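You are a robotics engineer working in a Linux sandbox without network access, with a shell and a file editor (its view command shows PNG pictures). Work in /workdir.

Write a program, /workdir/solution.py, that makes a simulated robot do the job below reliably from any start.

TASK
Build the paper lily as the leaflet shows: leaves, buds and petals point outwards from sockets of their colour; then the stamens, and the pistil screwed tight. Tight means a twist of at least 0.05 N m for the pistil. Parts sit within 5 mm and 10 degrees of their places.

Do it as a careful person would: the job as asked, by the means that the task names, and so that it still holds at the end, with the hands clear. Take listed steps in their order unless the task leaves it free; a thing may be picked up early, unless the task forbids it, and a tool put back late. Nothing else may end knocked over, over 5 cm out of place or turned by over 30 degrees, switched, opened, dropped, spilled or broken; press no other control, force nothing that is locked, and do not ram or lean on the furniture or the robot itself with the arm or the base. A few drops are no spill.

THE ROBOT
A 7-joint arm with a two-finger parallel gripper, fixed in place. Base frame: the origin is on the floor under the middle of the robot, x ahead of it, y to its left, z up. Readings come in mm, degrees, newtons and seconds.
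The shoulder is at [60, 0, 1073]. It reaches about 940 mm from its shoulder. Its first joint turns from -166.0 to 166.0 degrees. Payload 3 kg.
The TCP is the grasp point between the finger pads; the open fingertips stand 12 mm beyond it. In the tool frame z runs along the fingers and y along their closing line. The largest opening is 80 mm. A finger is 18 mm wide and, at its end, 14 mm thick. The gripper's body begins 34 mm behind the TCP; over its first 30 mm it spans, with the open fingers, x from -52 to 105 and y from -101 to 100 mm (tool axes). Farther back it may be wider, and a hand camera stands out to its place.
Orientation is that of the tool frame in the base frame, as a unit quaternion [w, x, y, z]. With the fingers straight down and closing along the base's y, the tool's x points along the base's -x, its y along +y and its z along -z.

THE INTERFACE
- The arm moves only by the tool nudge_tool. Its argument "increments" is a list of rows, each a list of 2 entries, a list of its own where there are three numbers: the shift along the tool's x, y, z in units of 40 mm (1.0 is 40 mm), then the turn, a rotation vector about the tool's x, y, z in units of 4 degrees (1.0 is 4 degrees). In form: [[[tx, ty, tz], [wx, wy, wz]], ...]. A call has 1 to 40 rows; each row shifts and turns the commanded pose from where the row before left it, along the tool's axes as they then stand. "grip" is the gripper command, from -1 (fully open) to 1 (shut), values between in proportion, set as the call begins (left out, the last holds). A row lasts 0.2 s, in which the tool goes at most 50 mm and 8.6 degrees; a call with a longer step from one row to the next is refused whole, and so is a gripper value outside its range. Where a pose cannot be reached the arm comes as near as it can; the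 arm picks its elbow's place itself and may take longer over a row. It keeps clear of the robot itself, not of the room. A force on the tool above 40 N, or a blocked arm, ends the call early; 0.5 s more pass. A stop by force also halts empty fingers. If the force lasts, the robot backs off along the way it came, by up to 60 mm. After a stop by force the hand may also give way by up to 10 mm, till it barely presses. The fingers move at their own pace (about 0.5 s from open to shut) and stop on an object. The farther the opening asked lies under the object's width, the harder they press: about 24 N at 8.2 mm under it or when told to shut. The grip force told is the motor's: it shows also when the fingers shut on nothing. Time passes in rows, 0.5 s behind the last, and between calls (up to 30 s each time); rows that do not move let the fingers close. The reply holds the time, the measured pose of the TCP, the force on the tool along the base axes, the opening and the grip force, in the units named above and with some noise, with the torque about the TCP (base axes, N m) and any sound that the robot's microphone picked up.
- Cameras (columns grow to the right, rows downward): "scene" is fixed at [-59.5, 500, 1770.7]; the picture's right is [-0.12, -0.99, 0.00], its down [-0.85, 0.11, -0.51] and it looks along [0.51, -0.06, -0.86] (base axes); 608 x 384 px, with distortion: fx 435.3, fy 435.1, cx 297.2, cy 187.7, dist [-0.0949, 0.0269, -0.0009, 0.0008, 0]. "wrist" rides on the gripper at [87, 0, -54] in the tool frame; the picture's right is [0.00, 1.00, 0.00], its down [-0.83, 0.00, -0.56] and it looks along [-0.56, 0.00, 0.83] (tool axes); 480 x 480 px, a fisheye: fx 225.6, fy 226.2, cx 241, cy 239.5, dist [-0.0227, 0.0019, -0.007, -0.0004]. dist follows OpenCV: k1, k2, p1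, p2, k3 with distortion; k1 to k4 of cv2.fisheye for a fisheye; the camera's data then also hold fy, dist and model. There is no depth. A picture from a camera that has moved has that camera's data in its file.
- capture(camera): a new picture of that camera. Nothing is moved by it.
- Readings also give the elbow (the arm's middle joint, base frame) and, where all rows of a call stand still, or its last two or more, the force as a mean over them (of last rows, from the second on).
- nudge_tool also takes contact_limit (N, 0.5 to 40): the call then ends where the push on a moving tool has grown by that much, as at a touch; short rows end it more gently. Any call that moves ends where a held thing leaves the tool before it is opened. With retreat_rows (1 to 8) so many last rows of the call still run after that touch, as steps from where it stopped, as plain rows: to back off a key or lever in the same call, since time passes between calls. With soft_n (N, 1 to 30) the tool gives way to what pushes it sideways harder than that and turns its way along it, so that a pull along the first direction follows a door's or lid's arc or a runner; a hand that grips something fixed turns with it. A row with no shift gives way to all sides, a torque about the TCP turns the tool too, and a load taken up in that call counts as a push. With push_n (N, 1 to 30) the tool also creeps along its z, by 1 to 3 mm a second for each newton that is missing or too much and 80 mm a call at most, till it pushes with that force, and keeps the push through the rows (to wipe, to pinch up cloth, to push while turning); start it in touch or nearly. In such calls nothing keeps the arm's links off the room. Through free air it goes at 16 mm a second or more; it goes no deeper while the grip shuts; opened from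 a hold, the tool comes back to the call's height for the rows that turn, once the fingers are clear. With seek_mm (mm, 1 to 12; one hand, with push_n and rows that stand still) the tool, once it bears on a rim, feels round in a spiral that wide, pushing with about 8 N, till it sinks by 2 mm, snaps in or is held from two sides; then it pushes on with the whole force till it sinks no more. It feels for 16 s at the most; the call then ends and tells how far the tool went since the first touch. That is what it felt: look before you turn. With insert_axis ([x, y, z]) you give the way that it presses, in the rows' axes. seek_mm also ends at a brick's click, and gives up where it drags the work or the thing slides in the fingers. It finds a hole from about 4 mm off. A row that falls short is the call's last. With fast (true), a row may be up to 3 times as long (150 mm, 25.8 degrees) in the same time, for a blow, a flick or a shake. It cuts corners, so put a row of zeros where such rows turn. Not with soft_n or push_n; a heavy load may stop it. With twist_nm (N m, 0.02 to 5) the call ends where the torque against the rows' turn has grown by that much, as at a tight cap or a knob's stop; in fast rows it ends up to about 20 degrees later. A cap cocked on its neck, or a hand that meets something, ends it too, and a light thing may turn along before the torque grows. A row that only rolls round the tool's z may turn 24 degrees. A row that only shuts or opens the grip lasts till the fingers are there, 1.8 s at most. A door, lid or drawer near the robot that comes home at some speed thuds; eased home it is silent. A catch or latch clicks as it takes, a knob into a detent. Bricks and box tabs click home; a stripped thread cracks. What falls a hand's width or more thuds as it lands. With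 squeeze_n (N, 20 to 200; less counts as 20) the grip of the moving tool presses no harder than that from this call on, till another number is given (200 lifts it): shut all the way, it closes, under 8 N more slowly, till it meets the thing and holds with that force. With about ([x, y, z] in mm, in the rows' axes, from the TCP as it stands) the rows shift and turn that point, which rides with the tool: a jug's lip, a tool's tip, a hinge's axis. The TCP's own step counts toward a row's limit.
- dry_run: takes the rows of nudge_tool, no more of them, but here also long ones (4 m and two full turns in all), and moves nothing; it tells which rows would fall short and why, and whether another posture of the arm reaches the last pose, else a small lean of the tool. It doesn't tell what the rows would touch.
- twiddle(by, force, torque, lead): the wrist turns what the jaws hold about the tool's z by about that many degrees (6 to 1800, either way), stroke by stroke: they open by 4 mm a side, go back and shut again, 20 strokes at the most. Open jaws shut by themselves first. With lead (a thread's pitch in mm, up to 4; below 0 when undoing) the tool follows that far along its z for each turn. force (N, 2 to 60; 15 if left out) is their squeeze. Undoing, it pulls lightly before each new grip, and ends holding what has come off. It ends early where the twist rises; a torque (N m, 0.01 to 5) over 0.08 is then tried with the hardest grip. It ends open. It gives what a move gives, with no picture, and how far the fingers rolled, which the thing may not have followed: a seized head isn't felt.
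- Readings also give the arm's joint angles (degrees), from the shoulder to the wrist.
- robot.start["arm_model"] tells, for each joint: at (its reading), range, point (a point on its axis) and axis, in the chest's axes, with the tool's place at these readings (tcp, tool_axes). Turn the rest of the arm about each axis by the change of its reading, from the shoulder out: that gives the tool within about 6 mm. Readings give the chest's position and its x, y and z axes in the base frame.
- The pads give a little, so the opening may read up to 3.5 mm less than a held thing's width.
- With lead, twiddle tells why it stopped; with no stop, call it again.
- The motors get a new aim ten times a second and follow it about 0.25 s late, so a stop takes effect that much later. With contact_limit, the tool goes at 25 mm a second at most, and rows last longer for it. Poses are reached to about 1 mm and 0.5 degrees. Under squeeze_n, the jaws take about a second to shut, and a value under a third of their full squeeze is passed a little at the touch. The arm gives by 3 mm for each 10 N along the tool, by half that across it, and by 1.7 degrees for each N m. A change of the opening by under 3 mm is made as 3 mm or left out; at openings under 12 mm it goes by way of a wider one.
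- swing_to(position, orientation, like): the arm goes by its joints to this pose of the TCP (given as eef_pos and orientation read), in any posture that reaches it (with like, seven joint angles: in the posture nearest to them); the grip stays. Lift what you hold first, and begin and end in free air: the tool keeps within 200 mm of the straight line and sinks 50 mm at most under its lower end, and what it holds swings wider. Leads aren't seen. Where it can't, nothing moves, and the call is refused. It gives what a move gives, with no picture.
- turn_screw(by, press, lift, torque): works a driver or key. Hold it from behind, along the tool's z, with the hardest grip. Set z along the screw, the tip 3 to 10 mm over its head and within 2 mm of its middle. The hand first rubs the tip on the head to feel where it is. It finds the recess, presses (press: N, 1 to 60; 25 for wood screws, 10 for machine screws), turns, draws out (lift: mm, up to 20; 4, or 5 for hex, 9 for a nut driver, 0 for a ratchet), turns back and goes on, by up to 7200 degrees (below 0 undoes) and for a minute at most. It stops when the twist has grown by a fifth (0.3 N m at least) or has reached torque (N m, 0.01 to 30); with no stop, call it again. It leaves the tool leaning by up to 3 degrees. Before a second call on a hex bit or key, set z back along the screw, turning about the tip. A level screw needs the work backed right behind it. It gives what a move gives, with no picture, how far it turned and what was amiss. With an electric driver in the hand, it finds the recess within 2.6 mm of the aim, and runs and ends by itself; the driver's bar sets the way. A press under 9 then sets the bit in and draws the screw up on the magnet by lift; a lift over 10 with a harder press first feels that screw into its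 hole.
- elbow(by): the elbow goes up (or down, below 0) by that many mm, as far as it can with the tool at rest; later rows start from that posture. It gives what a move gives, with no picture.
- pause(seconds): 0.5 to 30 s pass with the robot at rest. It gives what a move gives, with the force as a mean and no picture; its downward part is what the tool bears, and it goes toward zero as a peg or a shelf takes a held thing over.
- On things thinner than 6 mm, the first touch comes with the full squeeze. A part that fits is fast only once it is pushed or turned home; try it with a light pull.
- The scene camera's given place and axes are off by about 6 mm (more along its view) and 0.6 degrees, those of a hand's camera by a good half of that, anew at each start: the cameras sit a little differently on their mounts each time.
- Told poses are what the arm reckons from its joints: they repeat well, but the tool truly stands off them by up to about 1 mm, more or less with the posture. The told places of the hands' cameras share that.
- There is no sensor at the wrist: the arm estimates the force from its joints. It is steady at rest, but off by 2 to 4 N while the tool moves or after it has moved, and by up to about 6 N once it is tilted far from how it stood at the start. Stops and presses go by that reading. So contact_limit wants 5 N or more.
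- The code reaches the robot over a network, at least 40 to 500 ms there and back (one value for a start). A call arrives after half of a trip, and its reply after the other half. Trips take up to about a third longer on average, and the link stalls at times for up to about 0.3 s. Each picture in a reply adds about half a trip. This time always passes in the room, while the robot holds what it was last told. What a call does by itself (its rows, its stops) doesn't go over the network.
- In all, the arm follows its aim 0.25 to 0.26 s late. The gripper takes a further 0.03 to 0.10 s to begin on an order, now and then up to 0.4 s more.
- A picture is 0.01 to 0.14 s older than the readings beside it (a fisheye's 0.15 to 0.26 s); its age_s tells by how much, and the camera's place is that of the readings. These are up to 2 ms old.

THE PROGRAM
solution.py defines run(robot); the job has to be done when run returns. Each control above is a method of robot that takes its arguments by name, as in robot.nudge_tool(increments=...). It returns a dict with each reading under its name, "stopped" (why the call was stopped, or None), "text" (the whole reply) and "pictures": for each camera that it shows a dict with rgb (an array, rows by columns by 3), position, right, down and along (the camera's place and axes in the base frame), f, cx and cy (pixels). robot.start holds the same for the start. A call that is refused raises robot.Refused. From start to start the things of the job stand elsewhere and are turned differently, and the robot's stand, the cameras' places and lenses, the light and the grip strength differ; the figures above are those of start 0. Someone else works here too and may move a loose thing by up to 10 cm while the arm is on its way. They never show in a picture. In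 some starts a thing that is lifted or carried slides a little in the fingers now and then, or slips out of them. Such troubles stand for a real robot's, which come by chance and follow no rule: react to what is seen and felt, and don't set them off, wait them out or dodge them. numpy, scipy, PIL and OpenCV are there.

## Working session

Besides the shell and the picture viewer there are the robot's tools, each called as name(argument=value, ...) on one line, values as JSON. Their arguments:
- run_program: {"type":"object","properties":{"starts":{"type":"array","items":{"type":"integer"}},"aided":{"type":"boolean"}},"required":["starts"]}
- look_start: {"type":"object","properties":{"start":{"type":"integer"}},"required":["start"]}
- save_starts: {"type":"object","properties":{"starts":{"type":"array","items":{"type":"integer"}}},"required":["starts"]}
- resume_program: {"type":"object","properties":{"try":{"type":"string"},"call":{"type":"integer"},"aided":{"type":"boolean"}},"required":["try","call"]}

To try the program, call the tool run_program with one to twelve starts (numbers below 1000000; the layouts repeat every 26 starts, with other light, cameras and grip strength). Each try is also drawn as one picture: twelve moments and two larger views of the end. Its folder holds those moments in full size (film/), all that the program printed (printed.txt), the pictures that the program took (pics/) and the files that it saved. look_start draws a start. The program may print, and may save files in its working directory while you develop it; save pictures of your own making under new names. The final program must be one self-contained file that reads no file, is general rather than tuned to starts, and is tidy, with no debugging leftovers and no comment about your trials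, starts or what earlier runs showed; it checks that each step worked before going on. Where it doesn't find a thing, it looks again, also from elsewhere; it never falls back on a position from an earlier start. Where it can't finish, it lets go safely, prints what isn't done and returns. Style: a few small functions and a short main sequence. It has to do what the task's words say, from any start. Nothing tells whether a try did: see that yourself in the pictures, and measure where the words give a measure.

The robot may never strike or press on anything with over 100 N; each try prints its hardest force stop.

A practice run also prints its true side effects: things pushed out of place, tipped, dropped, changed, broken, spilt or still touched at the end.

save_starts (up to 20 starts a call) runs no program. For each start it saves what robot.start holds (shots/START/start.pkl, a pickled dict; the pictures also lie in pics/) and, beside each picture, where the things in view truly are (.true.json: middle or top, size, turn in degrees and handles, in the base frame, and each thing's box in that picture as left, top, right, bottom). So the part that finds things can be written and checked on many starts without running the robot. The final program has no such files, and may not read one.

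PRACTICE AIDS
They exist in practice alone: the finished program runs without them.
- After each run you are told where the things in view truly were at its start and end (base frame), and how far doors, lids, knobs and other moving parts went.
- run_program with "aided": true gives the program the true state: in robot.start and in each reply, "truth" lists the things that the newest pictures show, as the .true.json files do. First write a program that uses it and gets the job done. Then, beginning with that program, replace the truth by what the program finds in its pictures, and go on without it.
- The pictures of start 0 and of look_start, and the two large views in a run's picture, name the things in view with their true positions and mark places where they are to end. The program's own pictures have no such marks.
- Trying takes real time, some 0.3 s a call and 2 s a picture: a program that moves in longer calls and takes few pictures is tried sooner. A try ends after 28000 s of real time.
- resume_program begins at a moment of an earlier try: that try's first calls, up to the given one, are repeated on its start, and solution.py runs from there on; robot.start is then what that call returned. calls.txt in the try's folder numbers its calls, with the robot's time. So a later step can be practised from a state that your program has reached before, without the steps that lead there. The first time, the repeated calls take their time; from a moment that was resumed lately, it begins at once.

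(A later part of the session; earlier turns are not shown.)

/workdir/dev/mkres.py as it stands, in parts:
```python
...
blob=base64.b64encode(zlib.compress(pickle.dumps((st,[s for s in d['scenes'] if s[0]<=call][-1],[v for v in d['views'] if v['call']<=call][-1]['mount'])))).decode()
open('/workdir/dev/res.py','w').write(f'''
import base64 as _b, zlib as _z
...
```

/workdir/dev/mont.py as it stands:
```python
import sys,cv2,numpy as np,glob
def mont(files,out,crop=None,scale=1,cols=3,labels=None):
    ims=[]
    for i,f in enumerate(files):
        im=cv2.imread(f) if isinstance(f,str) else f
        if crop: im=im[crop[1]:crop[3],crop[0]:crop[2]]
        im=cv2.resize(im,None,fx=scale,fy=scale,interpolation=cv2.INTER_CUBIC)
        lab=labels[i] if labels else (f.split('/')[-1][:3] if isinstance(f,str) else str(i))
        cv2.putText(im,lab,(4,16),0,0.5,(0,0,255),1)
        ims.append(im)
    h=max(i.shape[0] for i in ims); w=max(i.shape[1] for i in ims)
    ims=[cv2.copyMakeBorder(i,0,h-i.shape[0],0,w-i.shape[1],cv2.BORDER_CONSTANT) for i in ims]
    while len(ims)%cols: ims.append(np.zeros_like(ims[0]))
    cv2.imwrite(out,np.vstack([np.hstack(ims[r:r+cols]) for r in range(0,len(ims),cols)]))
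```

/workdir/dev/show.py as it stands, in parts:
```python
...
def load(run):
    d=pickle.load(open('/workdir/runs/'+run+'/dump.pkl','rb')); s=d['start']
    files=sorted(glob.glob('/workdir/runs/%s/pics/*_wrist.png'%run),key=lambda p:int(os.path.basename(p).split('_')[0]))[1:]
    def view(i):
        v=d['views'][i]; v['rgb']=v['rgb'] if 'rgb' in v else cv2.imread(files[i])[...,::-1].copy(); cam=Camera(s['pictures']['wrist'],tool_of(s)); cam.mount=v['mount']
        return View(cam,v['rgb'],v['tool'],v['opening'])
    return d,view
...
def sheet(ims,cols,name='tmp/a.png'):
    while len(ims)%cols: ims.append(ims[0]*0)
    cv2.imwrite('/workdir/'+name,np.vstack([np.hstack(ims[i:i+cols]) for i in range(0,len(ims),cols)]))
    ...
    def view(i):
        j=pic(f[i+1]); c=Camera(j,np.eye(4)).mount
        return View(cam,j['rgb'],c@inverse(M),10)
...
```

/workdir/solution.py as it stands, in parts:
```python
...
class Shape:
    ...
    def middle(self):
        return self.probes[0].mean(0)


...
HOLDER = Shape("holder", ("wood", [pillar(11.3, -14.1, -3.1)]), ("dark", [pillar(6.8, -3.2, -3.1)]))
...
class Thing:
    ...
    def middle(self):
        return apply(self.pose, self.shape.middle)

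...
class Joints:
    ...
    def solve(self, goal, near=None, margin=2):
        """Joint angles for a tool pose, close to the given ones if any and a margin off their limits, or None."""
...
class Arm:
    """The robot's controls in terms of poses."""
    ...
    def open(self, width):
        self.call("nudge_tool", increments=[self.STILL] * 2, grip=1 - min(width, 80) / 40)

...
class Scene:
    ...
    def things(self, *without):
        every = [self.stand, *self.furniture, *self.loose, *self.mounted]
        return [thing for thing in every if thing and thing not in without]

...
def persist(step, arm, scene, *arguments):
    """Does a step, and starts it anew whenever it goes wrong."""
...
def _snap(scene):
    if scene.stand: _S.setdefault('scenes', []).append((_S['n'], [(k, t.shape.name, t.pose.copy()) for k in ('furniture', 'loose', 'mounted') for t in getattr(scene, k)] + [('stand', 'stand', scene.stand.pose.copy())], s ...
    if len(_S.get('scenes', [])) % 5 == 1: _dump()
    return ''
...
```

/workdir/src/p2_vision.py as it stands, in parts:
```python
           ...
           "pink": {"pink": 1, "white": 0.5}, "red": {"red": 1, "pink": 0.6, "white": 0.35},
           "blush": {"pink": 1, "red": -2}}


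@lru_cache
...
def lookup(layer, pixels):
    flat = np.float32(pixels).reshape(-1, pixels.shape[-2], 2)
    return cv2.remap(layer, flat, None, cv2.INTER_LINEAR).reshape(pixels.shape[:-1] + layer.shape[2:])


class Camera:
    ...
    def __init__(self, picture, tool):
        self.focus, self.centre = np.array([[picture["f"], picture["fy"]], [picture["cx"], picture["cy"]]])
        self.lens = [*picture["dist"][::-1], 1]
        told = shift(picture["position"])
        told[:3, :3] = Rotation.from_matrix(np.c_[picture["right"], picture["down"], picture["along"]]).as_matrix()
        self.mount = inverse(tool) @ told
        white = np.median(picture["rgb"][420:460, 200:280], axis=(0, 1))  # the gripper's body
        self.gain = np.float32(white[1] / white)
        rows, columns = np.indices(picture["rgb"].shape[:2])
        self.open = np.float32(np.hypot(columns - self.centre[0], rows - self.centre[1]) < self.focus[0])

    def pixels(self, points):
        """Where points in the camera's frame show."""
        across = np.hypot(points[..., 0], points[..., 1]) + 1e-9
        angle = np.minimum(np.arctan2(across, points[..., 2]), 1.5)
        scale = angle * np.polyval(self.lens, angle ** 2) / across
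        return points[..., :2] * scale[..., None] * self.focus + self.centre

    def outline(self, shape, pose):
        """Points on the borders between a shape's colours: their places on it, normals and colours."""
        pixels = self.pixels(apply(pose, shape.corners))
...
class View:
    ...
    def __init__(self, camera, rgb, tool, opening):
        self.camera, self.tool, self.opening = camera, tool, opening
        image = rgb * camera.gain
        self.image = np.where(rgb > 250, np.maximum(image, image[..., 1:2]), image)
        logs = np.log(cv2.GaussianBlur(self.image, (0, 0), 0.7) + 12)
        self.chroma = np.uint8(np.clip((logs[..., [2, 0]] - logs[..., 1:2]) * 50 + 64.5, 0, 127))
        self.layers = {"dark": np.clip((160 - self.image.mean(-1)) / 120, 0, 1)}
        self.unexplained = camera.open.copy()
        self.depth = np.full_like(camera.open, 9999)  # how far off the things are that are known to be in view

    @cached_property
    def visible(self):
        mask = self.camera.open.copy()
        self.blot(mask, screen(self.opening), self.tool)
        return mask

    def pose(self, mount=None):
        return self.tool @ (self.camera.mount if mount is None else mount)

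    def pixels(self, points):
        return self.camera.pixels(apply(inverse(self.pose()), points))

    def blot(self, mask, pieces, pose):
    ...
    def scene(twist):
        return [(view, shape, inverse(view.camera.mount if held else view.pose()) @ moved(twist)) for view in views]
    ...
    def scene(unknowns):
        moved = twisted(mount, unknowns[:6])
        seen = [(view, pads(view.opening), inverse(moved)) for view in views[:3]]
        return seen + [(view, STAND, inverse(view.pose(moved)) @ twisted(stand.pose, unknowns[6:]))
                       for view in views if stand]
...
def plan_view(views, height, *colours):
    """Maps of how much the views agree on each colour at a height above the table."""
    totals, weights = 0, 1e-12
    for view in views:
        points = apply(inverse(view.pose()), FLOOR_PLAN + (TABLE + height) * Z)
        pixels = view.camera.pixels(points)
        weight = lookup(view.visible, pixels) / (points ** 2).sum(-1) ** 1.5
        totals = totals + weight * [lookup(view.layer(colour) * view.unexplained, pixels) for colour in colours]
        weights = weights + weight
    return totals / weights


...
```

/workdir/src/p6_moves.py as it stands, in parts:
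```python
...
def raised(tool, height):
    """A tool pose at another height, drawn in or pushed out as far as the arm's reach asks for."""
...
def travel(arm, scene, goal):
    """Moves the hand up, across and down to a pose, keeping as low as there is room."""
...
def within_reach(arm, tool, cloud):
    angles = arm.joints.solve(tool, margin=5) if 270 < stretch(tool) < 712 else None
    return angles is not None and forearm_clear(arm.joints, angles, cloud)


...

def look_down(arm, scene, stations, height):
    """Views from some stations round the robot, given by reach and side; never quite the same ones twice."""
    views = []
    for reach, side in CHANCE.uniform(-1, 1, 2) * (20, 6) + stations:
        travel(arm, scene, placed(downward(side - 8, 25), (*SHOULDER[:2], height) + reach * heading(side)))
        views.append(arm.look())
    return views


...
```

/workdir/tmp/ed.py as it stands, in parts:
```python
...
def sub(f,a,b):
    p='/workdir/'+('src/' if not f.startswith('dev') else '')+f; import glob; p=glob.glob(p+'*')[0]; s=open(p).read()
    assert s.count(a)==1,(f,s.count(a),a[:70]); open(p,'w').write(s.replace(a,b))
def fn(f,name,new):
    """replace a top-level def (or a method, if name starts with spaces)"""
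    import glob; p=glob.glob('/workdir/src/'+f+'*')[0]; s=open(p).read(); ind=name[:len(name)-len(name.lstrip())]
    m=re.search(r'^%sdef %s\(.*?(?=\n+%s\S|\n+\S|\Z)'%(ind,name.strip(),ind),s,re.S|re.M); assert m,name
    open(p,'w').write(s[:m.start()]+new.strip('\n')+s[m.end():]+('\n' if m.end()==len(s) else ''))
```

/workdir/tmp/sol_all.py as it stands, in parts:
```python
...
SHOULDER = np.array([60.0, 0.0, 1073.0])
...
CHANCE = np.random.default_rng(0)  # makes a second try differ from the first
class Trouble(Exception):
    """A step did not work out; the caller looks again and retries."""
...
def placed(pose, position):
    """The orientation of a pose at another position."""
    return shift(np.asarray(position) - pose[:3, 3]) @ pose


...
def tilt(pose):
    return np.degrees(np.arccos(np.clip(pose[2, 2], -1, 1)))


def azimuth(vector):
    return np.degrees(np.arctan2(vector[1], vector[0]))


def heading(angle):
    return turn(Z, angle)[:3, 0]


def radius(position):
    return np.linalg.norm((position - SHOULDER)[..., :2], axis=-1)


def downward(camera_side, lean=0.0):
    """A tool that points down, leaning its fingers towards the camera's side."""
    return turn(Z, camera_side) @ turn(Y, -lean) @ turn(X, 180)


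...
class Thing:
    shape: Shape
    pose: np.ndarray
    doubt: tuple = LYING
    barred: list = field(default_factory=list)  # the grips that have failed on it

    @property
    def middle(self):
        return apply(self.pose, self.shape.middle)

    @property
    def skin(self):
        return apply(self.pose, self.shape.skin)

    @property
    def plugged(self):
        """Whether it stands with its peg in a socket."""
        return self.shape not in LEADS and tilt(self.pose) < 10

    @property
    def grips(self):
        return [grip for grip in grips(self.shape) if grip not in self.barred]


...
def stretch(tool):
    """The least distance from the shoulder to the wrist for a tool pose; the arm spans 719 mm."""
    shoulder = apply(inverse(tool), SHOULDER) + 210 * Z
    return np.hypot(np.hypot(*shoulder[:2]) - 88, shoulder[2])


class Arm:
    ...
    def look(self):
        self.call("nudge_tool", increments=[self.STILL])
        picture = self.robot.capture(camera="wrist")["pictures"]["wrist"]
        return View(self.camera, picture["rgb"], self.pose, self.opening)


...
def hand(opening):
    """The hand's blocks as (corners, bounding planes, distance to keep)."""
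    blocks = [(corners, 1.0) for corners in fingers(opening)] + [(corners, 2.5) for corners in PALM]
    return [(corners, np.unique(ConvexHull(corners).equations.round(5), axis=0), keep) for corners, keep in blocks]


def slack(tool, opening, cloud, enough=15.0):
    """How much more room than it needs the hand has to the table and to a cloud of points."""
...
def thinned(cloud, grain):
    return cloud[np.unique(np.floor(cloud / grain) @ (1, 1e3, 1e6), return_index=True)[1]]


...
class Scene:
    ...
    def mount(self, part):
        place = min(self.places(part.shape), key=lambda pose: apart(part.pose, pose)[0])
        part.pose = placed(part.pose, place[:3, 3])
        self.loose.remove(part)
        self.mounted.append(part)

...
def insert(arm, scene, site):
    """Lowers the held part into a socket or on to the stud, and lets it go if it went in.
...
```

View /workdir/tmp/a.png

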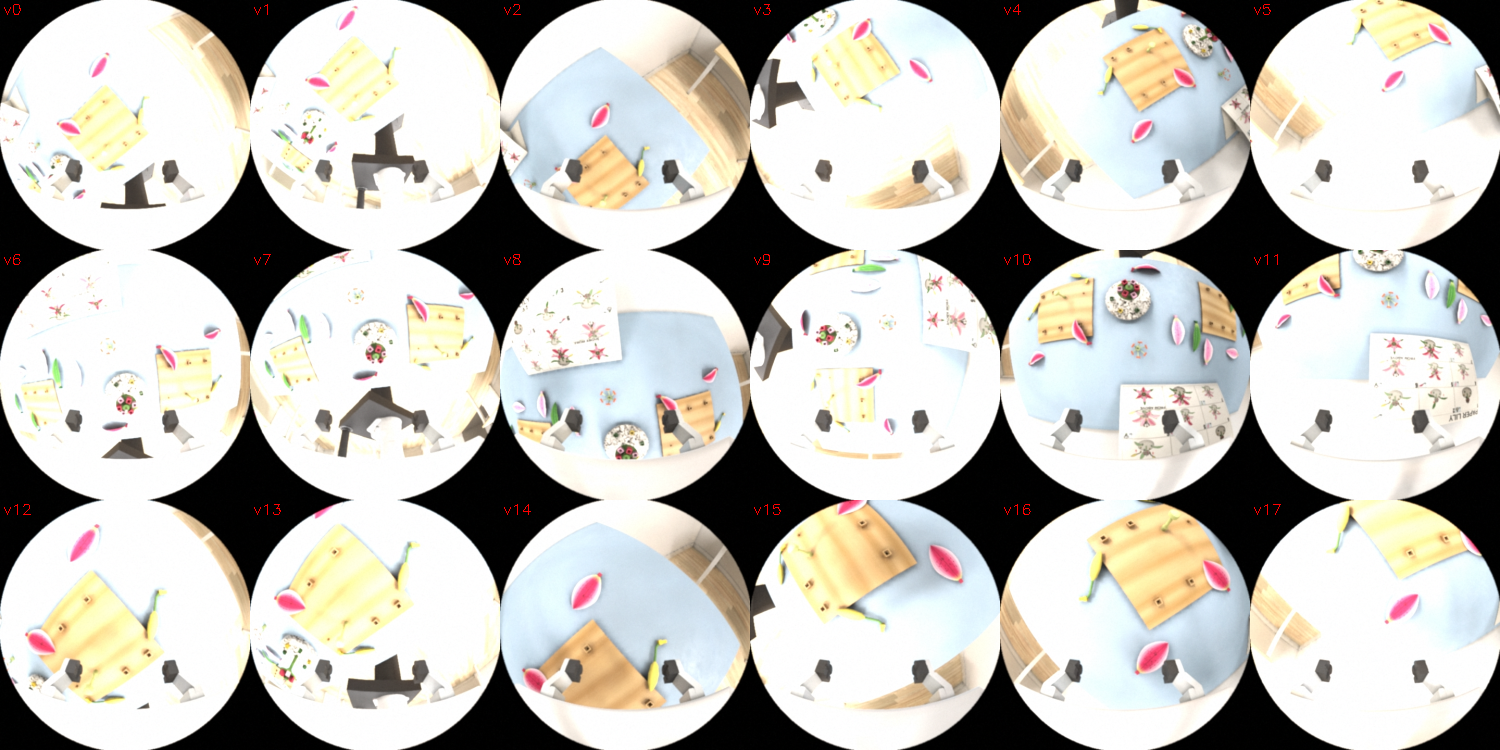

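```bash
cd /workdir && cat > tmp/t_glare.py <<'E'
import cv2, numpy as np, glob, re, os
yy,xx=np.indices((480,480)); ok=(np.hypot(xx-241,yy-240)<220)&(yy<380)
for r in sorted(glob.glob('/workdir/runs/05[4-7]_start*')+glob.glob('/workdir/runs/040_start53')+glob.glob('/workdir/runs/043_start106')+glob.glob('/workdir/runs/036_start28')+glob.glob('/workdir/runs/065*')):
    fs=sorted(glob.glob(r+'/pics/*_wrist.png'),key=lambda p:int(os.path.basename(p).split('_')[0]))[1:]
    if not fs: continue
    g=np.array([(cv2.imread(f).min(-1)>245)[ok].mean() for f in fs[:14]+fs[14::4]])
    print(r[14:], 'survey %.2f %.2f'%(np.median(g[:13]),g[:13].max()), 'rest', np.round(np.percentile(g[13:],[50,90,100]),2) if len(g)>13 else '')
E
./py tmp/t_glare.py; grep -n "look_at\|look_around\|\.look()" src/*.py | cut -c1-170; sed -n '/^def inspect/,/^# ---/p' src/p6_moves.py
```

```text
036_start28 survey 0.00 0.12 rest [0.02 0.11 0.12]
040_start53 survey 0.14 0.39 rest [0.01 0.18 0.22]
043_start106 survey 0.01 0.10 rest [0.   0.1  0.26]
054_start122 survey 0.00 0.02 rest [0.   0.02 0.34]
054_start123 survey 0.03 0.20 rest [0.01 0.06 0.15]
054_start124 survey 0.00 0.05 rest [0.   0.01 0.12]
054_start125 survey 0.02 0.10 rest [0.01 0.04 0.06]
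054_start126 survey 0.00 0.04 rest [0.   0.   0.02]
054_start127 survey 0.00 0.04 rest [0.   0.01 0.16]
055_start128 survey 0.00 0.00 rest [0. 0. 0.]
055_start129 survey 0.00 0.00 rest [0. 0. 0.]
055_start137 survey 0.00 0.01 rest [0.   0.01 0.05]
055_start138 survey 0.00 0.03 rest [0.   0.01 0.1 ]
055_start139 survey 0.00 0.01 rest [0.   0.   0.08]
055_start140 survey 0.01 0.08 rest [0.   0.01 0.13]
056_start141 survey 0.00 0.01 rest [0.   0.01 0.08]
056_start156 survey 0.01 0.13 rest [0.01 0.05 0.12]
056_start157 survey 0.00 0.07 rest [0.   0.02 0.32]
056_start158 survey 0.00 0.00 rest [0.   0.   0.01]
056_start159 survey 0.00 0.01 rest [0.   0.01 0.02]
056_start160 survey 0.00 0.03 rest [0.   0.   0.01]
057_start143 survey 0.00 0.01 rest [0.   0.   0.01]
057_start144 survey 0.00 0.00 rest [0.   0.   0.01]
057_start145 survey 0.03 0.11 rest [0.01 0.05 0.1 ]
057_start146 survey 0.59 0.68 rest 
057_start147 survey 0.00 0.01 rest [0.   0.   0.06]
057_start148 survey 0.00 0.04 rest [0.   0.01 0.04]
065_start146 survey 0.52 0.75 rest [0.11 0.22 0.24]
src/p6_moves.py:86:def look_at(arm, scene, spot, side, offset):
src/p6_moves.py:95:            return arm.look()
src/p6_moves.py:99:def look_around(arm, scene, spot):
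src/p6_moves.py:104:            views.append(look_at(arm, scene, spot + 90 * Z, side, 75 * heading(side)))
src/p6_moves.py:113:        views.append(arm.look())
src/p6_moves.py:162:        views = look_around(arm, scene, spot)
src/p6_moves.py:204:        pair = [look_at(arm, scene, part.middle, side, sign * offset) for sign in (-1, 1)]
src/p6_moves.py:220:    gather(scene, look_around(arm, scene, part.middle), footprint(part.middle[None], 170))
src/p6_moves.py:241:    view, part = arm.look(), arm.held
src/p6_moves.py:256:    view = arm.look().behind(scene.stand, *scene.mounted)
src/p6_moves.py:336:    view = look_at(arm, scene, spot, azimuth(spot - SHOULDER), 0 * Z)
src/p6_moves.py:352:    close = arm.look().behind(Thing(site.shape, arm.pose @ arm.held.pose))
src/p6_moves.py:399:        pose, quality = fit_held(arm, arm.look().behind(scene.stand, *scene.mounted), refine)
src/p7_job.py:65:    quality = refine(STAND, scene.stand.pose, [arm.look()], (1.5, 1))[1]
def inspect(arm, scene, part):
    """Measures a loose part from close by and returns the views. If it is not there, it is sought nearby."""
    side, views = azimuth(part.middle - SHOULDER), []
    for offset in (55 * heading(side + 90), 100 * heading(side + 30)):
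        pair = [look_at(arm, scene, part.middle, side, sign * offset) for sign in (-1, 1)]
        scene.follow(pair, part.middle)
        views += [view.behind(scene.stand, *scene.mounted) for view in pair]
        pose, quality = find_again(scene, part, views)
        if quality > 0.65:
            break
    if quality > 0.4:
        part.pose = settled(scene, part, pose, views)
        return views
    seek(arm, scene, part)
    raise Trouble(f"the {part.shape.name} is not where it was")


def seek(arm, scene, part):
    """Forgets a part, and looks for what lies about its last place."""
    scene.loose.remove(part)
    gather(scene, look_around(arm, scene, part.middle), footprint(part.middle[None], 170))


def find_swung(shape, pose, view):
    """The likeliest pose of a held part that has swung or slid far between the pads."""
    starts = [shift(slide * Z) @ pivoted(7 * Z, Y, angle) @ pose for angle, slide in product(range(-88, 89, 8), (0, 4))]
    poses, qualities = zip(*(refine(shape, start, [view], (3, 0.6, 3, 2, 5, 2), WIDE, held=True) for start in starts))
    return poses[np.argmax(qualities + agreement(shape, view.tool @ poses, [view]).clip(max=0.3))]


def fit_held(arm, view, fit):
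    """The held part's pose in the tool frame, and how well it fits a view."""
    pose, doubt = arm.grasp, np.repeat([0.6, 2.0], 3)
    if arm.opening < 8.6 and abs(pose[1, 1]) > 0.7:  # a collar that is pressed flat can only move along the pads
        pose = twisted(pose, np.r_[-pose[1, 3] * Y, np.degrees(np.cross(pose[:3, 1], Y)) * np.sign(pose[1, 1])])
        doubt[[1, 3, 5]] /= 5
    return fit(arm.held.shape, pose, [view], doubt, held=True)


def see_held(arm):
    """Measures how the part sits in the fingers, out in the open. Returns the view past it, and how well it shows."""
    view, part = arm.look(), arm.held
    pose, quality = fit_held(arm, view, track)
    part.pose = pose if quality > 0.3 else find_swung(part.shape, arm.grasp, view)
    if (apart(arm.grasp, part.pose) > (1.5, 4)).any():
        arm.grasp = part.pose
    return view.behind(Thing(part.shape, view.tool @ part.pose)), quality


# ---------------------------------------------------------------- handling parts
```

```bash
cd /workdir && cat > tmp/e.py <<'E'
from ed import *
sub('p2_vision.py','''        white = np.median(picture["rgb"][420:460, 200:280], axis=(0, 1))  # the gripper's body
        self.gain = np.float32(white[1] / white)
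        rows, columns = np.indices(picture["rgb"].shape[:2])
        self.open = np.float32(np.hypot(columns - self.centre[0], rows - self.centre[1]) < self.focus[0])
''','''        rows, columns = np.indices(picture["rgb"].shape[:2])
        self.open = np.float32(np.hypot(columns - self.centre[0], rows - self.centre[1]) < self.focus[0])
        self.white = np.full(3, 255.0)
        self.balanced(picture["rgb"])

    def balanced(self, rgb):
        """A picture without its colour cast. The gripper's body shows that, once it is not washed out."""
        if self.white.max() > 250:
            self.white = np.median(rgb[420:460, 200:280], axis=(0, 1))
        image = rgb * np.float32(self.white[1] / self.white)
        return np.where(rgb > 250, np.maximum(image, image[..., 1:2]), image)
''')
sub('p2_vision.py','''        image = rgb * camera.gain
        self.image = np.where(rgb > 250, np.maximum(image, image[..., 1:2]), image)
''','''        self.image = camera.balanced(rgb)
''')
sub('p2_vision.py','''    def pose(self, mount=None):''','''    @property
    def glare(self):
        """The share of the picture that is washed out."""
        return np.average(self.image.min(-1) > 245, weights=self.visible)

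    def pose(self, mount=None):''')
fn('p6_moves.py','look_at','''def look_from(arm, scene, tools):
    """The view from the first of some tool poses that is not washed out, or else the best of them."""
    views = []
    for tool in tools:
        travel(arm, scene, tool)
        views.append(arm.look())
        if views[-1].glare < 0.35:
            break
    if not views:
        raise Trouble("no place to look from")
    return min(views, key=lambda view: view.glare)


def look_at(arm, scene, spot, side, offset):
    """A view of a spot from above, with the camera off it by an offset and on about the given side of the hand."""
    cloud = thinned(scene.cloud(), 8)
    offset = offset - np.clip(radius(spot + offset) - 860, 0, 150) * heading(azimuth(spot - SHOULDER))

    def standpoints():
        for leans in ((15, 30, 0, 45), (50,)):
            for height, swivel, lean in product(range(160, 440, 40), (0, 40, -40, 90, -90, 180), leans):
                tool = downward(side + swivel, lean)
                tool = placed(tool, spot + offset + height * Z - tool[:3, :3] @ arm.camera.mount[:3, 3])
                if stretch(tool) < 700 and slack(tool, arm.opening, cloud, 25) >= 25 and within_reach(arm, tool, cloud):
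                    yield tool
                    break
    return look_from(arm, scene, standpoints())
''')
fn('p6_moves.py','look_down','''def look_down(arm, scene, stations, height):
    """Views from some stations round the robot, given by reach and side; never quite the same ones twice."""
    views = []
    for reach, side in CHANCE.uniform(-1, 1, 2) * (20, 6) + stations:
        spots = np.r_[SHOULDER[:2], height] + np.outer((reach, reach - 50), heading(side))
        views.append(look_from(arm, scene, map(placed, (downward(side - 8, 25), downward(side - 8, 50)), spots)))
    return views
''')
E
cd tmp && python3 e.py && cd .. && grep -n "gain" src/*.py dev/*.py | head; ./mk; awk 'length>120{print FILENAME": "FNR}' src/*.py
```

```text
src/p0_head.py:22:    """A step did not work out; the caller looks again and retries."""
src/p2_vision.py:262:    """How much it speaks against a fit that it lies in the table."""
src/p5_scene.py:78:        """Counts mounted parts as loose again whose colour is missing where they should show."""
src/p6_moves.py:205:def find_again(scene, part, views):
src/p6_moves.py:223:        pose, quality = find_again(scene, part, views)
src/p6_moves.py:335:    """Counts the held part as loose again, in the pose in which it is expected to end."""
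2176 solution.py
```

run_program(starts=[146,53])

```text
start 146: the program ran to its end; ended at 3521 s after 1904 calls; force stops 0; side effects: none; picture: runs/067_start146/film.png
truly, at the start (base frame, mm): flower stand middle [392.0, 348.0, 809.0], turned -133.0 degrees; paper leaf middle [1.0, 598.0, 751.0], turned 40.0 degrees; paper leaf middle [-15.0, 745.0, 745.0], turned 52.0 degrees; paper leaf middle [299.0, 586.0, 745.0], turned 47.0 degrees; paper bud middle [639.0, 63.0, 750.0], turned -167.0 degrees; paper bud middle [436.0, 155.0, 751.0], turned -58.0 degrees; pink petal middle [156.0, 781.0, 745.0], turned -49.0 degrees; pink petal middle [292.0, 664.0, 745.0], turned -136.0 degrees; pink petal middle [344.0, 524.0, 745.0], turned 54.0 degrees; red petal middle [781.0, 216.0, 746.0], turned 138.0 degrees; red petal middle [563.0, 314.0, 750.0], turned -118.0 degrees; red petal middle [261.0, 304.0, 746.0], turned 124.0 degrees; stamen ring middle [481.0, 479.0, 766.0], turned 160.0 degrees; pistil middle [517.0, 173.0, 783.0], turned -134.0 degrees; peg board middle [559.0, 195.0, 750.0], turned -44.0 degrees
truly, at the end (base frame, mm): flower stand middle [392.0, 348.0, 809.0], turned -133.0 degrees; paper leaf middle [1.0, 598.0, 751.0], turned 40.0 degrees; paper leaf middle [-15.0, 745.0, 745.0], turned 52.0 degrees; paper leaf middle [414.0, 446.0, 780.0], turned 77.0 degrees; paper bud middle [639.0, 63.0, 750.0], turned -167.0 degrees; paper bud middle [436.0, 155.0, 751.0], turned -58.0 degrees; pink petal middle [156.0, 781.0, 745.0], turned -49.0 degrees; pink petal middle [292.0, 664.0, 745.0], turned -136.0 degrees; pink petal middle [344.0, 524.0, 745.0], turned 54.0 degrees; red petal middle [781.0,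 216.0, 746.0], turned 138.0 degrees; red petal middle [563.0, 314.0, 750.0], turned -118.0 degrees; red petal middle [261.0, 304.0, 746.0], turned 124.0 degrees; stamen ring middle [481.0, 479.0, 766.0], turned 160.0 degrees; pistil middle [517.0, 173.0, 783.0], turned -134.0 degrees; peg board middle [559.0, 195.0, 750.0], turned -44.0 degrees; peg board middle [106.0, 601.0, 750.0], turned -45.0 degrees
Stopped: no leaf is to be seen. Not done: 2 x leaf, 2 x bud, 3 x pink petal, 3 x red petal, 1 x stamen ring, 1 x pistil.
mounted 1 calls 1904 cpu 524 MB 413 troubles 22

start 53: the program ran to its end; ended at 2658 s after 1493 calls; force stops 2, the hardest at 40 N; side effects: none; picture: runs/067_start53/film.png
truly, at the start (base frame, mm): flower stand middle [311.0, 391.0, 809.0], turned 63.0 degrees; paper leaf middle [3.0, 668.0, 749.0], turned -52.0 degrees; paper leaf middle [296.0, 847.0, 745.0], turned -45.0 degrees; paper leaf middle [316.0, 637.0, 745.0], turned -48.0 degrees; paper bud middle [639.0, -37.0, 747.0], turned 32.0 degrees; paper bud middle [554.0, 64.0, 750.0], turned -91.0 degrees; pink petal middle [43.0, 782.0, 749.0], turned -51.0 degrees; pink petal middle [166.0, 477.0, 749.0], turned 85.0 degrees; pink petal middle [402.0, 522.0, 745.0], turned -115.0 degrees; red petal middle [528.0, 396.0, 746.0], turned 41.0 degrees; red petal middle [583.0, 270.0, 773.0], turned 44.0 degrees; red petal middle [635.0, 217.0, 773.0], turned 44.0 degrees; stamen ring middle [776.0, 281.0, 766.0], turned 142.0 degrees; pistil middle [462.0, 173.0, 783.0], turned -136.0 degrees; peg board middle [505.0, 194.0, 750.0], turned -46.0 degrees; leaflet middle [564.0, 643.0, 873.0], turned -49.0 degrees
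truly, at the end (base frame, mm): flower stand middle [274.0, 300.0, 809.0], turned 63.0 degrees; paper leaf middle [184.0, 345.0, 780.0], turned 153.0 degrees; paper leaf middle [279.0, 199.0, 780.0], turned -87.0 degrees; paper leaf middle [359.0, 355.0, 780.0], turned 33.0 degrees; paper bud middle [200.0, 251.0, 786.0], turned -147.0 degrees; paper bud middle [269.0, 388.0, 786.0], turned 93.0 degrees; pink petal middle [214.0, 330.0, 852.0], turned 153.0 degrees; pink petal middle [330.0, 337.0, 852.0], turned 33.0 degrees; pink petal middle [278.0, 233.0, 852.0], turned -87.0 degrees; red petal middle [271.0, 362.0, 865.0], turned 93.0 degrees; red petal middle [222.0, 265.0, 865.0], turned -147.0 degrees; red petal middle [330.0, 271.0, 865.0], turned -27.0 degrees; stamen ring middle [274.0, 300.0, 879.0], turned 62.0 degrees; pistil middle [274.0, 300.0, 902.0], turned -108.0 degrees; peg board middle [98.0, 600.0, 750.0], turned -42.0 degrees; peg board middle [505.0, 193.0, 750.0], turned -46.0 degrees
mounted 13 calls 1493 cpu 212 MB 323 troubles 12
```

```bash
cd /workdir && ./tr 067 | cut -c1-900; W=150 ./lg 067_start146 0 330 | head -90
```

```text
067_start146 moves 13: c163 pink gone;c237 stamen ring gone;c317 leaf gone;c355 pink lies where hand cannot get at it;c396 pink lies where hand cannot get at it;c433 pink lies where hand cannot get at it;c465 pink lies where hand cannot get at it;c497 pink lies where hand cannot get at it;c535 pink lies where hand cannot get at it;c567 pink lies where hand cannot get at it;c583 leaf lies where hand cannot get at it;c626 fingers meet something on way to leaf;c774 leaf gone;c935 leaf gone;c1057 no leaf is to be seen;c1174 no leaf is to be seen;c1279 no leaf is to be seen;c1390 no leaf is to be seen;c1514 no leaf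 is to be seen;c1640 no leaf is to be seen;c1775 no leaf is to be seen;c1903 no leaf is to be seen;
067_start53 moves 28: c438 bud gone;c535 bud gone;c803 pink slipped;c1181 red slipped;c1335 stamen ring slipped;c1361 stamen ring is not under fingers;
c1 swing_over 
c3 swing_to {} op 80.0 g0 F 2.5 0.8 2.2 
c26 swing_over 
c28 swing_to {} op 80.0 g0 F -0.7 -1.7 1.3 
c90 gather 
c90 f0 search red petal v 6 8 10 12 q 0.03 d -1.4 8.8 56.4 -53.2 118.0 11.7
c90 f1 search red petal v 6 8 10 12 q -0.56 d -19.8 -54.4 -25.9 12.2 41.2 70.2
c90 f2 search red petal v 6 8 24 10 q 0.59 d 0.6 67.1 4.7 -105.6 123.5 -70.3
c90 f3 search red petal v 6 8 10 12 q 0.15 d 39.7 56.8 -2.4 -97.1 135.0 -64.8
c90 f4 search red petal v 6 8 10 12 q -0.32 d -44.2 -42.8 -7.2 -30.1 20.7 56.5
c90 f5 search pink petal v 6 8 10 12 q 0.53 d -38.3 -30.3 -9.9 3.3 20.9 51.1
c90 f6 search pink petal v 6 8 10 12 q 0.85 d -38.5 -21.8 -15.7 -1.4 23.0 54.9
c90 f7 search pink petal v 6 8 10 12 q 0.81 d 34.4 64.9 -10.2 -4.2 10.7 -118.4
c90 f8 search pink petal v 6 8 10 12 q 0.83 d -70.0 -41.3 -8.4 -3.7 23.6 56.7
c90 f9 search leaf v 6 8 10 12 q 0.47 d 46.2 39.0 26.3 -45.7 143.1 -50.4
c90 f10 search leaf v 6 8 10 12 q 0.62 d 43.5 43.2 24.9 -49.4 140.7 -51.3
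c90 f11 search leaf v 6 8 10 12 q -0.41 d 9.7 -35.9 41.8 47.0 112.7 27.6
c90 f12 search leaf v 6 8 10 12 q 0.39 d -0.4 -32.3 38.4 -129.4 -79.5 72.1
c90 f13 search leaf v 6 8 10 12 q 0.58 d -46.6 -25.7 -5.1 139.7 33.3 30.6
c90 f14 search leaf v 19 6 8 10 q 0.04 d 8.3 -49.3 22.1 42.6 134.0 51.4
c90 f15 search bud v 6 8 10 12 q -1.17 d 0.7 35.1 -46.5 -101.3 67.7 -130.4
c90 f16 search bud v 6 8 10 12 q -0.15 d -9.2 49.4 -43.1 34.0 -48.8 -38.8
c90 f17 search pistil v 6 8 10 12 q -0.67 d -7.6 44.9 -39.2 31.5 -59.1 134.2
c90 f18 search pistil v 6 8 10 12 q 0.88 d 0.1 50.8 -58.0 38.6 -13.0 35.0
c90 f19 search stamen ring v 6 8 10 12 q 0.28 d 2.8 -2.0 -12.6 2.5 5.1 38.9
c90 survey -> stand 391.9 347.2 739.9 -132.8 -0.0 -0.0 r480 loose 9
c111 f20 locate_stand flower v 26 27 28 30 q 0.66 (0.66 0.66) d -0.0 0.5 -0.1 -0.0 0.0 -0.2
c111 locate_stand -> 391.9 347.7 739.8 -132.9 -0.0 -0.0
c111 shift_stand 
c111 clear 
c122 f21 find_again pink petal v 32 33 q 0.71 (0.18 0.71) d -4.1 10.9 -9.0 -3.7 -7.4 -0.5
c122 f22 search pink petal v 32 33 q 0.69 d -31.1 -42.9 -0.3 -9.8 18.1 53.9
c122 inspect -> pink petal 317.3 487.1 754.1 53.9 19.0 0.8 r594 low 0.0
c122 carry none
c122 coax 
c132 f23 find_again pink petal v 35 36 q 0.04 (0.04 0.19) d -4.3 1.0 0.8 1.1 0.1 2.7
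c132 f24 search pink petal v 35 36 q 0.18 d 10.9 59.2 -33.6 54.0 -107.0 14.1
c143 f25 find_again pink petal v 35 36 38 39 q 0.05 (0.05 0.19) d -4.0 1.4 1.0 -1.7 4.9 1.8
c143 f26 search pink petal v 35 36 38 39 q 0.26 d 11.5 65.4 -38.8 -8.2 -1.5 -118.1
c143 seek 
c163 gather 
c163 f27 search pink petal v 42 40 43 45 q 0.20 d -22.4 30.5 34.5 -41.2 76.7 -40.0
c163 TROUBLE the pink petal is not where it was
c163 free_hand 
c186 f28 locate_stand flower v 47 48 49 51 q 0.65 (0.65 0.65) d 0.0 0.1 0.0 -0.0 -0.0 -0.1
c186 locate_stand -> 391.9 347.9 739.7 -133.0 -0.0 -0.0
c186 clear 
c193 f29 find_again pink petal v 52 53 q 0.73 (0.73 0.72) d 0.6 0.1 1.7 0.3 1.5 0.5
c193 f30 search pink petal v 52 53 q 0.72 d -31.1 -43.0 0.0 -7.2 19.4 53.9
c193 inspect -> pink petal 317.9 487.2 754.2 54.9 19.7 2.3 r595 low 0.0
c193 carry none
c193 coax 
c203 f31 find_again stamen ring v 54 56 q 0.02 (0.02 0.05) d 0.6 0.0 1.3 -0.9 0.5 -2.7
c203 f32 search stamen ring v 54 56 q 0.15 d -12.7 18.1 19.1 -29.0 70.2 -113.0
c213 f33 find_again stamen ring v 54 56 57 59 q 0.03 (0.03 0.06) d -0.3 -1.2 2.1 -0.8 0.2 -4.6
c213 f34 search stamen ring v 54 56 57 59 q 0.11 d -6.5 23.2 13.7 -8.5 67.9 -76.6
c213 seek 
c237 gather 
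c237 f35 search stamen ring v 66 60 64 62 q 0.17 d 3.4 1.1 10.0 27.4 -78.0 -115.4
c237 f36 search stamen ring v 60 66 62 64 q 0.16 d -7.5 -9.9 9.1 28.9 -77.8 -125.4
c237 f37 search stamen ring v 60 66 62 64 q 0.16 d -16.0 -14.4 6.3 33.9 -84.5 -142.0
c237 f38 search stamen ring v 66 64 60 62 q 0.16 d -1.0 8.8 11.0 -63.4 -21.1 57.7
c237 f39 search stamen ring v 66 60 64 62 q 0.17 d 11.8 -10.0 8.7 35.0 -77.5 -127.8
c237 TROUBLE the stamen ring is not where it was
c237 free_hand 
c259 f40 locate_stand flower v 68 69 70 72 q 0.64 (0.64 0.64) d 0.0 0.0 0.1 0.0 0.0 -0.1
c259 locate_stand -> 391.9 347.9 739.8 -133.0 -0.0 -0.0
c259 clear 
c273 f41 find_again pink petal v 74 76 q 0.81 (0.81 0.81) d -0.4 -0.1 1.0 -1.4 -2.7 -0.2
c273 inspect -> pink petal 317.5 487.2 754.1 53.7 19.2 -0.9 r595 low 0.0
c273 carry none
c273 coax 
c279 f42 find_again leaf v 77 78 q 0.01 (0.01 0.02) d 0.1 0.2 0.0 0.6 0.2 2.7
c279 f43 search leaf v 77 78 q 0.06 d -68.6 17.7 -27.1 -122.0 -3.4 -45.9
c289 f44 find_again leaf v 77 78 79 81 q 0.01 (0.01 0.03) d 0.2 -0.4 0.5 -1.6 1.7 0.7
c289 f45 search leaf v 77 78 79 81 q 0.10 d -66.4 19.6 -29.3 -113.6 -15.5 -51.7
c289 seek 
c317 gather 
c317 f46 search pink petal v 85 82 87 89 q -0.02 d 10.5 -31.1 -28.8 -91.8 -69.0 -126.9
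c317 f47 search leaf v 89 82 87 85 q 0.92 d -44.4 -49.5 1.0 -6.0 16.0 46.2
c317 f48 search stamen ring v 85 82 87 89 q 0.91 d 1.8 -6.9 -10.6 -0.3 0.1 99.9
c317 TROUBLE the leaf is not where it was
c317 free_hand 
```

```bash
cd /workdir && grep -n "force\|Force" runs/067_start53/log.txt | cut -c1-200 | head; sed -n 1,200p dev/lib.py | head -60
```

```text
50:c114        nudge_tool {'contact_limit': 9} op 8.3 g22 F 0.5 -0.7 0.1 stopped in row 7: the force on the tool changed by as much as was asked; the commanded pos
55:c128        nudge_tool {'contact_limit': 9} op 8.3 g22 F -0.9 0.8 -0.8 stopped in row 7: the force on the tool changed by as much as was asked; the commanded pos
84:c200        nudge_tool {'contact_limit': 9} op 8.1 g25 F 1.6 -0.8 -0.7 stopped in row 7: the force on the tool changed by as much as was asked; the commanded pos
89:c214        nudge_tool {'contact_limit': 9} op 8.1 g24 F 1.3 -1.4 -0.5 stopped in row 4: the force on the tool changed by as much as was asked; the commanded pos
137:c347        nudge_tool {'contact_limit': 6} op 9.9 g24 F 0.7 1.6 0.6 stopped in row 3: the force on the tool changed by as much as was asked; the commanded pos
170:c405          nudge_tool {'contact_limit': 10} op 0.0 g0 F 0.1 -0.4 -0.8 stopped in row 6: the force on the tool passed its limit at 40 N (the readings are from af
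198:c469          nudge_tool {'contact_limit': 10} op 0.0 g0 F -0.8 0.0 0.5 stopped in row 6: the force on the tool passed its limit at 40 N (the readings are from af
207:c486      nudge_tool {'contact_limit': 8} op 23.9 g0 F 0.2 -0.7 0.8 stopped in row 5: the force on the tool changed by as much as was asked; the commanded pos
312:c743        nudge_tool {'contact_limit': 6.5} op 16.8 g18 F -2.1 -4.7 0.6 stopped in row 9: the force on the tool changed by as much as was asked; the commanded pos
317:c756        nudge_tool {'contact_limit': 6.5} op 16.8 g18 F -0.9 -3.8 -1.3 stopped in row 8: the force on the tool changed by as much as was asked; the commanded pos
import sys,pickle,time,glob,os
src=''.join(open(f).read() for f in sorted(glob.glob('/workdir/src/p*.py')))
open('/workdir/tmp/sol_all.py','w').write(src)
exec(compile(src,'/workdir/tmp/sol_all.py','exec'))
from mont import mont
np.set_printoptions(linewidth=200,precision=2,suppress=True)
def eul(p): return np.r_[p[:3,3],Rotation.from_matrix(p[:3,:3]).as_euler('ZYX',degrees=True)].round(1)
def ypr(pos,*a):
    p=shift(pos); p[:3,:3]=Rotation.from_euler('ZYX',a,degrees=True).as_matrix(); return p
def tool_of(r):
    p=shift(r['eef_pos']); p[:3,:3]=Rotation.from_quat(np.roll(r['orientation'],-1)).as_matrix(); return p
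def loadn(n,cal=True):
    d=pickle.load(open(f'/workdir/data/s{n}.pkl','rb')); cam=Camera(d['start']['pictures']['wrist'],tool_of(d['start']))
    mk=lambda:[View(cam,v['pic']['rgb'],v['tool'],v['opening']) for v in d['views']]
    if cal: calibrate(cam,mk()[1:4])
    truth={}
    for v in d['views']:
        for t in v['truth']: truth[(t['name'],tuple(np.round(np.array(t['centre'])[:2])))]=t
    return cam,mk(),list(truth.values())
def draw(view,items,size=300,pad=14,box=None):
    px=[view.camera.pixels(apply(inverse(view.pose())@p,view.camera.outline(s,inverse(view.pose())@p)[0])) for s,p in items]
    x=np.vstack(px); b=px[0] if box is None else np.array(box); b=np.clip(b,0,480); m=(b.min(0)+b.max(0))/2; K=size/((b.max(0)-b.min(0)).max()+pad)
    im=view.image*(.6+.4*view.visible[...,None])
    im=cv2.warpAffine(np.uint8(im.clip(0,255))[...,::-1].copy(),np.array([[K,0,size/2-K*m[0]],[0,K,size/2-K*m[1]]]),(size,size),flags=cv2.INTER_CUBIC)
    for u in (x-m)*K+size/2: cv2.circle(im,(int(round(u[0])),int(round(u[1]))),1 if K>3 else 0,(255,0,0),-1)
    return im
```

```bash
cd /workdir && cat > tmp/t_146.py <<'E'
import sys; sys.path.insert(0,'/workdir/dev')
from show import *
d,view=load('067_start146')
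V=[view(i) for i in range(26)]
print([(i,round(v.glare,2),int(azimuth(v.tool[:3,3]-SHOULDER)),int(radius(v.tool[:3,3])),int(180-tilt(v.tool))) for i,v in enumerate(V)])
ims=[cv2.resize(d['views'][i]['rgb'][...,::-1],(200,200),interpolation=cv2.INTER_AREA) for i in range(26)]
for i,im in enumerate(ims): cv2.putText(im,str(i),(3,14),0,.5,(0,0,255),1)
top=d['scenes'][0][2]; ims.append(cv2.resize(np.uint8(top*255)[::-1,::-1,None].repeat(3,2),(200,200)))
sheet(ims,7)
E
./py tmp/t_146.py
```

```text
[(0, np.float64(0.04), -62, 455, 24), (1, np.float64(0.69), -2, 454, 25), (2, np.float64(0.12), -2, 405, 50), (3, np.float64(0.58), 57, 455, 25), (4, np.float64(0.79), 57, 406, 49), (5, np.float64(0.64), 11, 491, 25), (6, np.float64(0.13), 11, 441, 49), (7, np.float64(0.66), 10, 491, 24), (8, np.float64(0.15), 10, 441, 50), (9, np.float64(0.63), 9, 491, 25), (10, np.float64(0.11), 9, 442, 49), (11, np.float64(0.6), 8, 491, 25), (12, np.float64(0.11), 8, 442, 49), (13, np.float64(0.64), 7, 491, 25), (14, np.float64(0.1), 7, 441, 49), (15, np.float64(0.78), 7, 691, 25), (16, np.float64(0.55), 7, 641, 50), (17, np.float64(0.69), 8, 691, 25), (18, np.float64(0.5), 8, 641, 49), (19, np.float64(0.41), 9, 691, 25), (20, np.float64(0.59), 9, 641, 50), (21, np.float64(0.69), 10, 691, 25), (22, np.float64(0.49), 10, 641, 50), (23, np.float64(0.68), 10, 690, 24), (24, np.float64(0.58), 11, 640, 50), (25, np.float64(0.63), 46, 483, 14)]
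```

View /workdir/tmp/a.png

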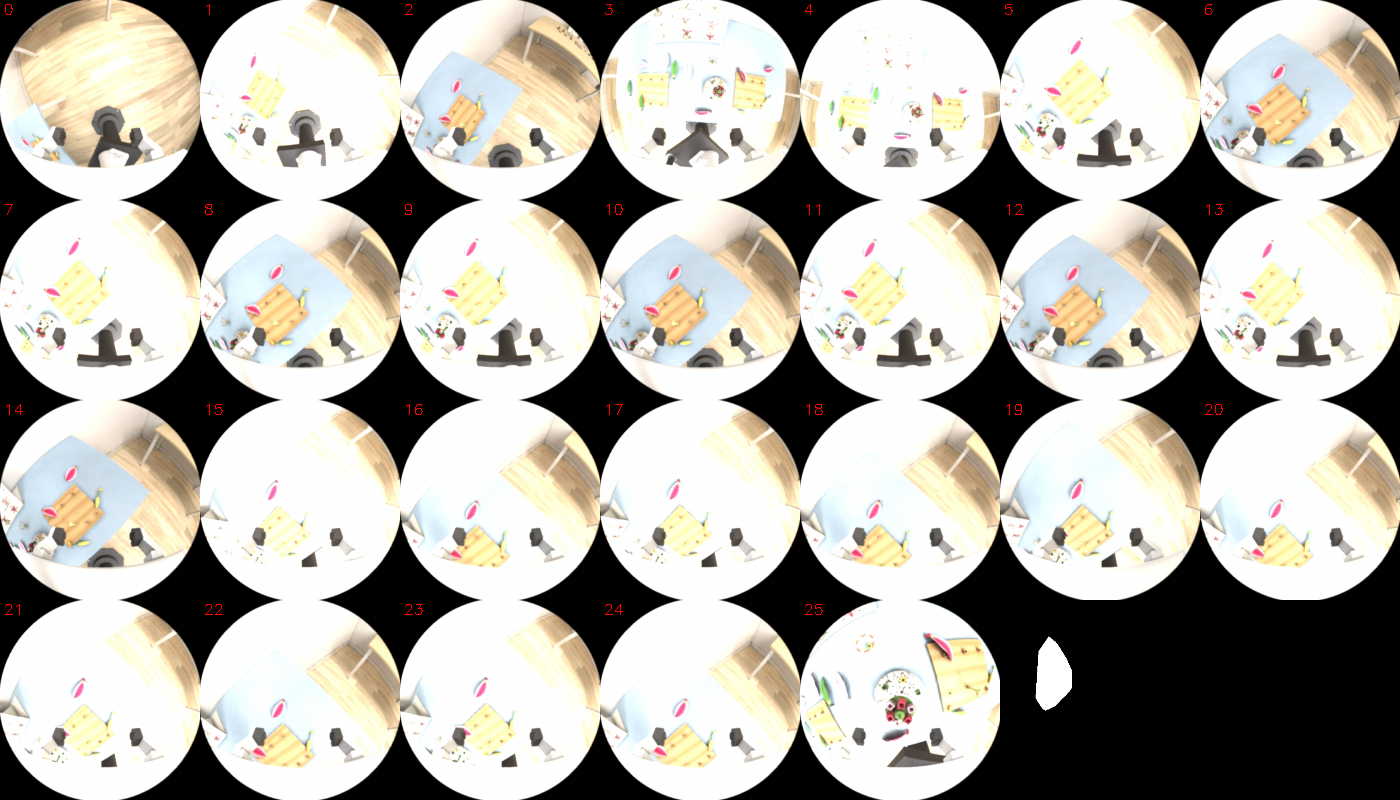

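```bash
cd /workdir && cat > tmp/e.py <<'E'
from ed import *
sub('p2_vision.py','''    @property
    def glare(self):
        """The share of the picture that is washed out."""
        return np.average(self.image.min(-1) > 245, weights=self.visible)
''','''    @cached_property
    def glare(self):
        """The share of the picture that is washed out."""
        return np.average(self.washed, weights=self.visible)
''')
sub('p2_vision.py','''        self.image = camera.balanced(rgb)
''','''        self.image, self.washed = camera.balanced(rgb), rgb.min(-1) > 240
''')
sub('p2_vision.py','''        weight = lookup(view.visible, pixels) / (points ** 2).sum(-1) ** 1.5
''','''        telling = np.where(view.washed & (view.glare > GLARE), view.visible / 100, view.visible)
        weight = lookup(telling, pixels) / (points ** 2).sum(-1) ** 1.5
''')
sub('p2_vision.py','''           "blush": {"pink": 1, "red": -2}}
''','''           "blush": {"pink": 1, "red": -2}}
GLARE = 0.35  # the share of a picture that may be washed out
''')
sub('p6_moves.py','views[-1].glare < 0.35','views[-1].glare <= GLARE')
sub('p6_moves.py','def look_from(','''ASKANCE = ((0, 50), (180, 20), (90, 45), (-90, 45))  # swivels and leans of the hand that catch the light differently


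def look_from(''')
fn('p6_moves.py','look_at','''def look_at(arm, scene, spot, side, offset):
    """A view of a spot from above, with the camera off it by an offset and on about the given side of the hand."""
    cloud = thinned(scene.cloud(), 8)
    offset = offset - np.clip(radius(spot + offset) - 860, 0, 150) * heading(azimuth(spot - SHOULDER))

    def standpoints():
        for attitudes in (product((0, 40, -40, 90, -90, 180), (15, 30, 0, 45)), *zip(ASKANCE)):
            for height, (swivel, lean) in product(range(160, 440, 40), attitudes):
                tool = downward(side + swivel, lean)
                tool = placed(tool, spot + offset + height * Z - tool[:3, :3] @ arm.camera.mount[:3, 3])
                if stretch(tool) < 700 and slack(tool, arm.opening, cloud, 25) >= 25 and within_reach(arm, tool, cloud):
                    yield tool
                    break
    return look_from(arm, scene, standpoints())
''')
fn('p6_moves.py','look_down','''def look_down(arm, scene, stations, height):
    """Views from some stations round the robot, given by reach and side; never quite the same ones twice."""
    views = []
    for reach, side in CHANCE.uniform(-1, 1, 2) * (20, 6) + stations:
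        tools = (raised(placed(downward(side + swivel, lean), SHOULDER + reach * heading(side)), height)
                 for swivel, lean in ((-8, 25), *ASKANCE))
        views.append(look_from(arm, scene, (tool for tool in tools if arm.joints.solve(tool) is not None)))
    return views
''')
E
cd tmp && python3 e.py && cd .. && ./mk && cat >> solution.py <<'E'

def _run(robot):
    _S['start'] = robot.start; _S['scenes'] = []
    arm = Arm(robot); scene = Scene(arm.joints)
    lf = look_from
    def g(arm, scene, tools):
        n = len(_V); v = lf(arm, scene, tools); print('%d:%.2f' % (len(_V) - n, v.glare), end=' '); return v
    globals()['look_from'] = g
    persist(survey, arm, scene); _snap(scene); print(scene.top.sum(), arm.camera.white)
    for t in scene.things():
        if t.shape is not HOLDER: print(t.shape.name, t.middle.round())
    print(sum(t.shape is HOLDER for t in scene.things()), 'holders')
E
./py - <<'E'
import pickle,glob
print([pickle.load(open(f,'rb'))['scenes'][0][2].sum() for f in sorted(glob.glob('/workdir/runs/05[56]*/dump.pkl'))])
E
```

```text
2182 solution.py
[np.int64(56418), np.int64(55256), np.int64(53673), np.int64(57598), np.int64(55171), np.int64(57252), np.int64(57214), np.int64(55813), np.int64(57433), np.int64(56826), np.int64(54104), np.int64(55341)]
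```

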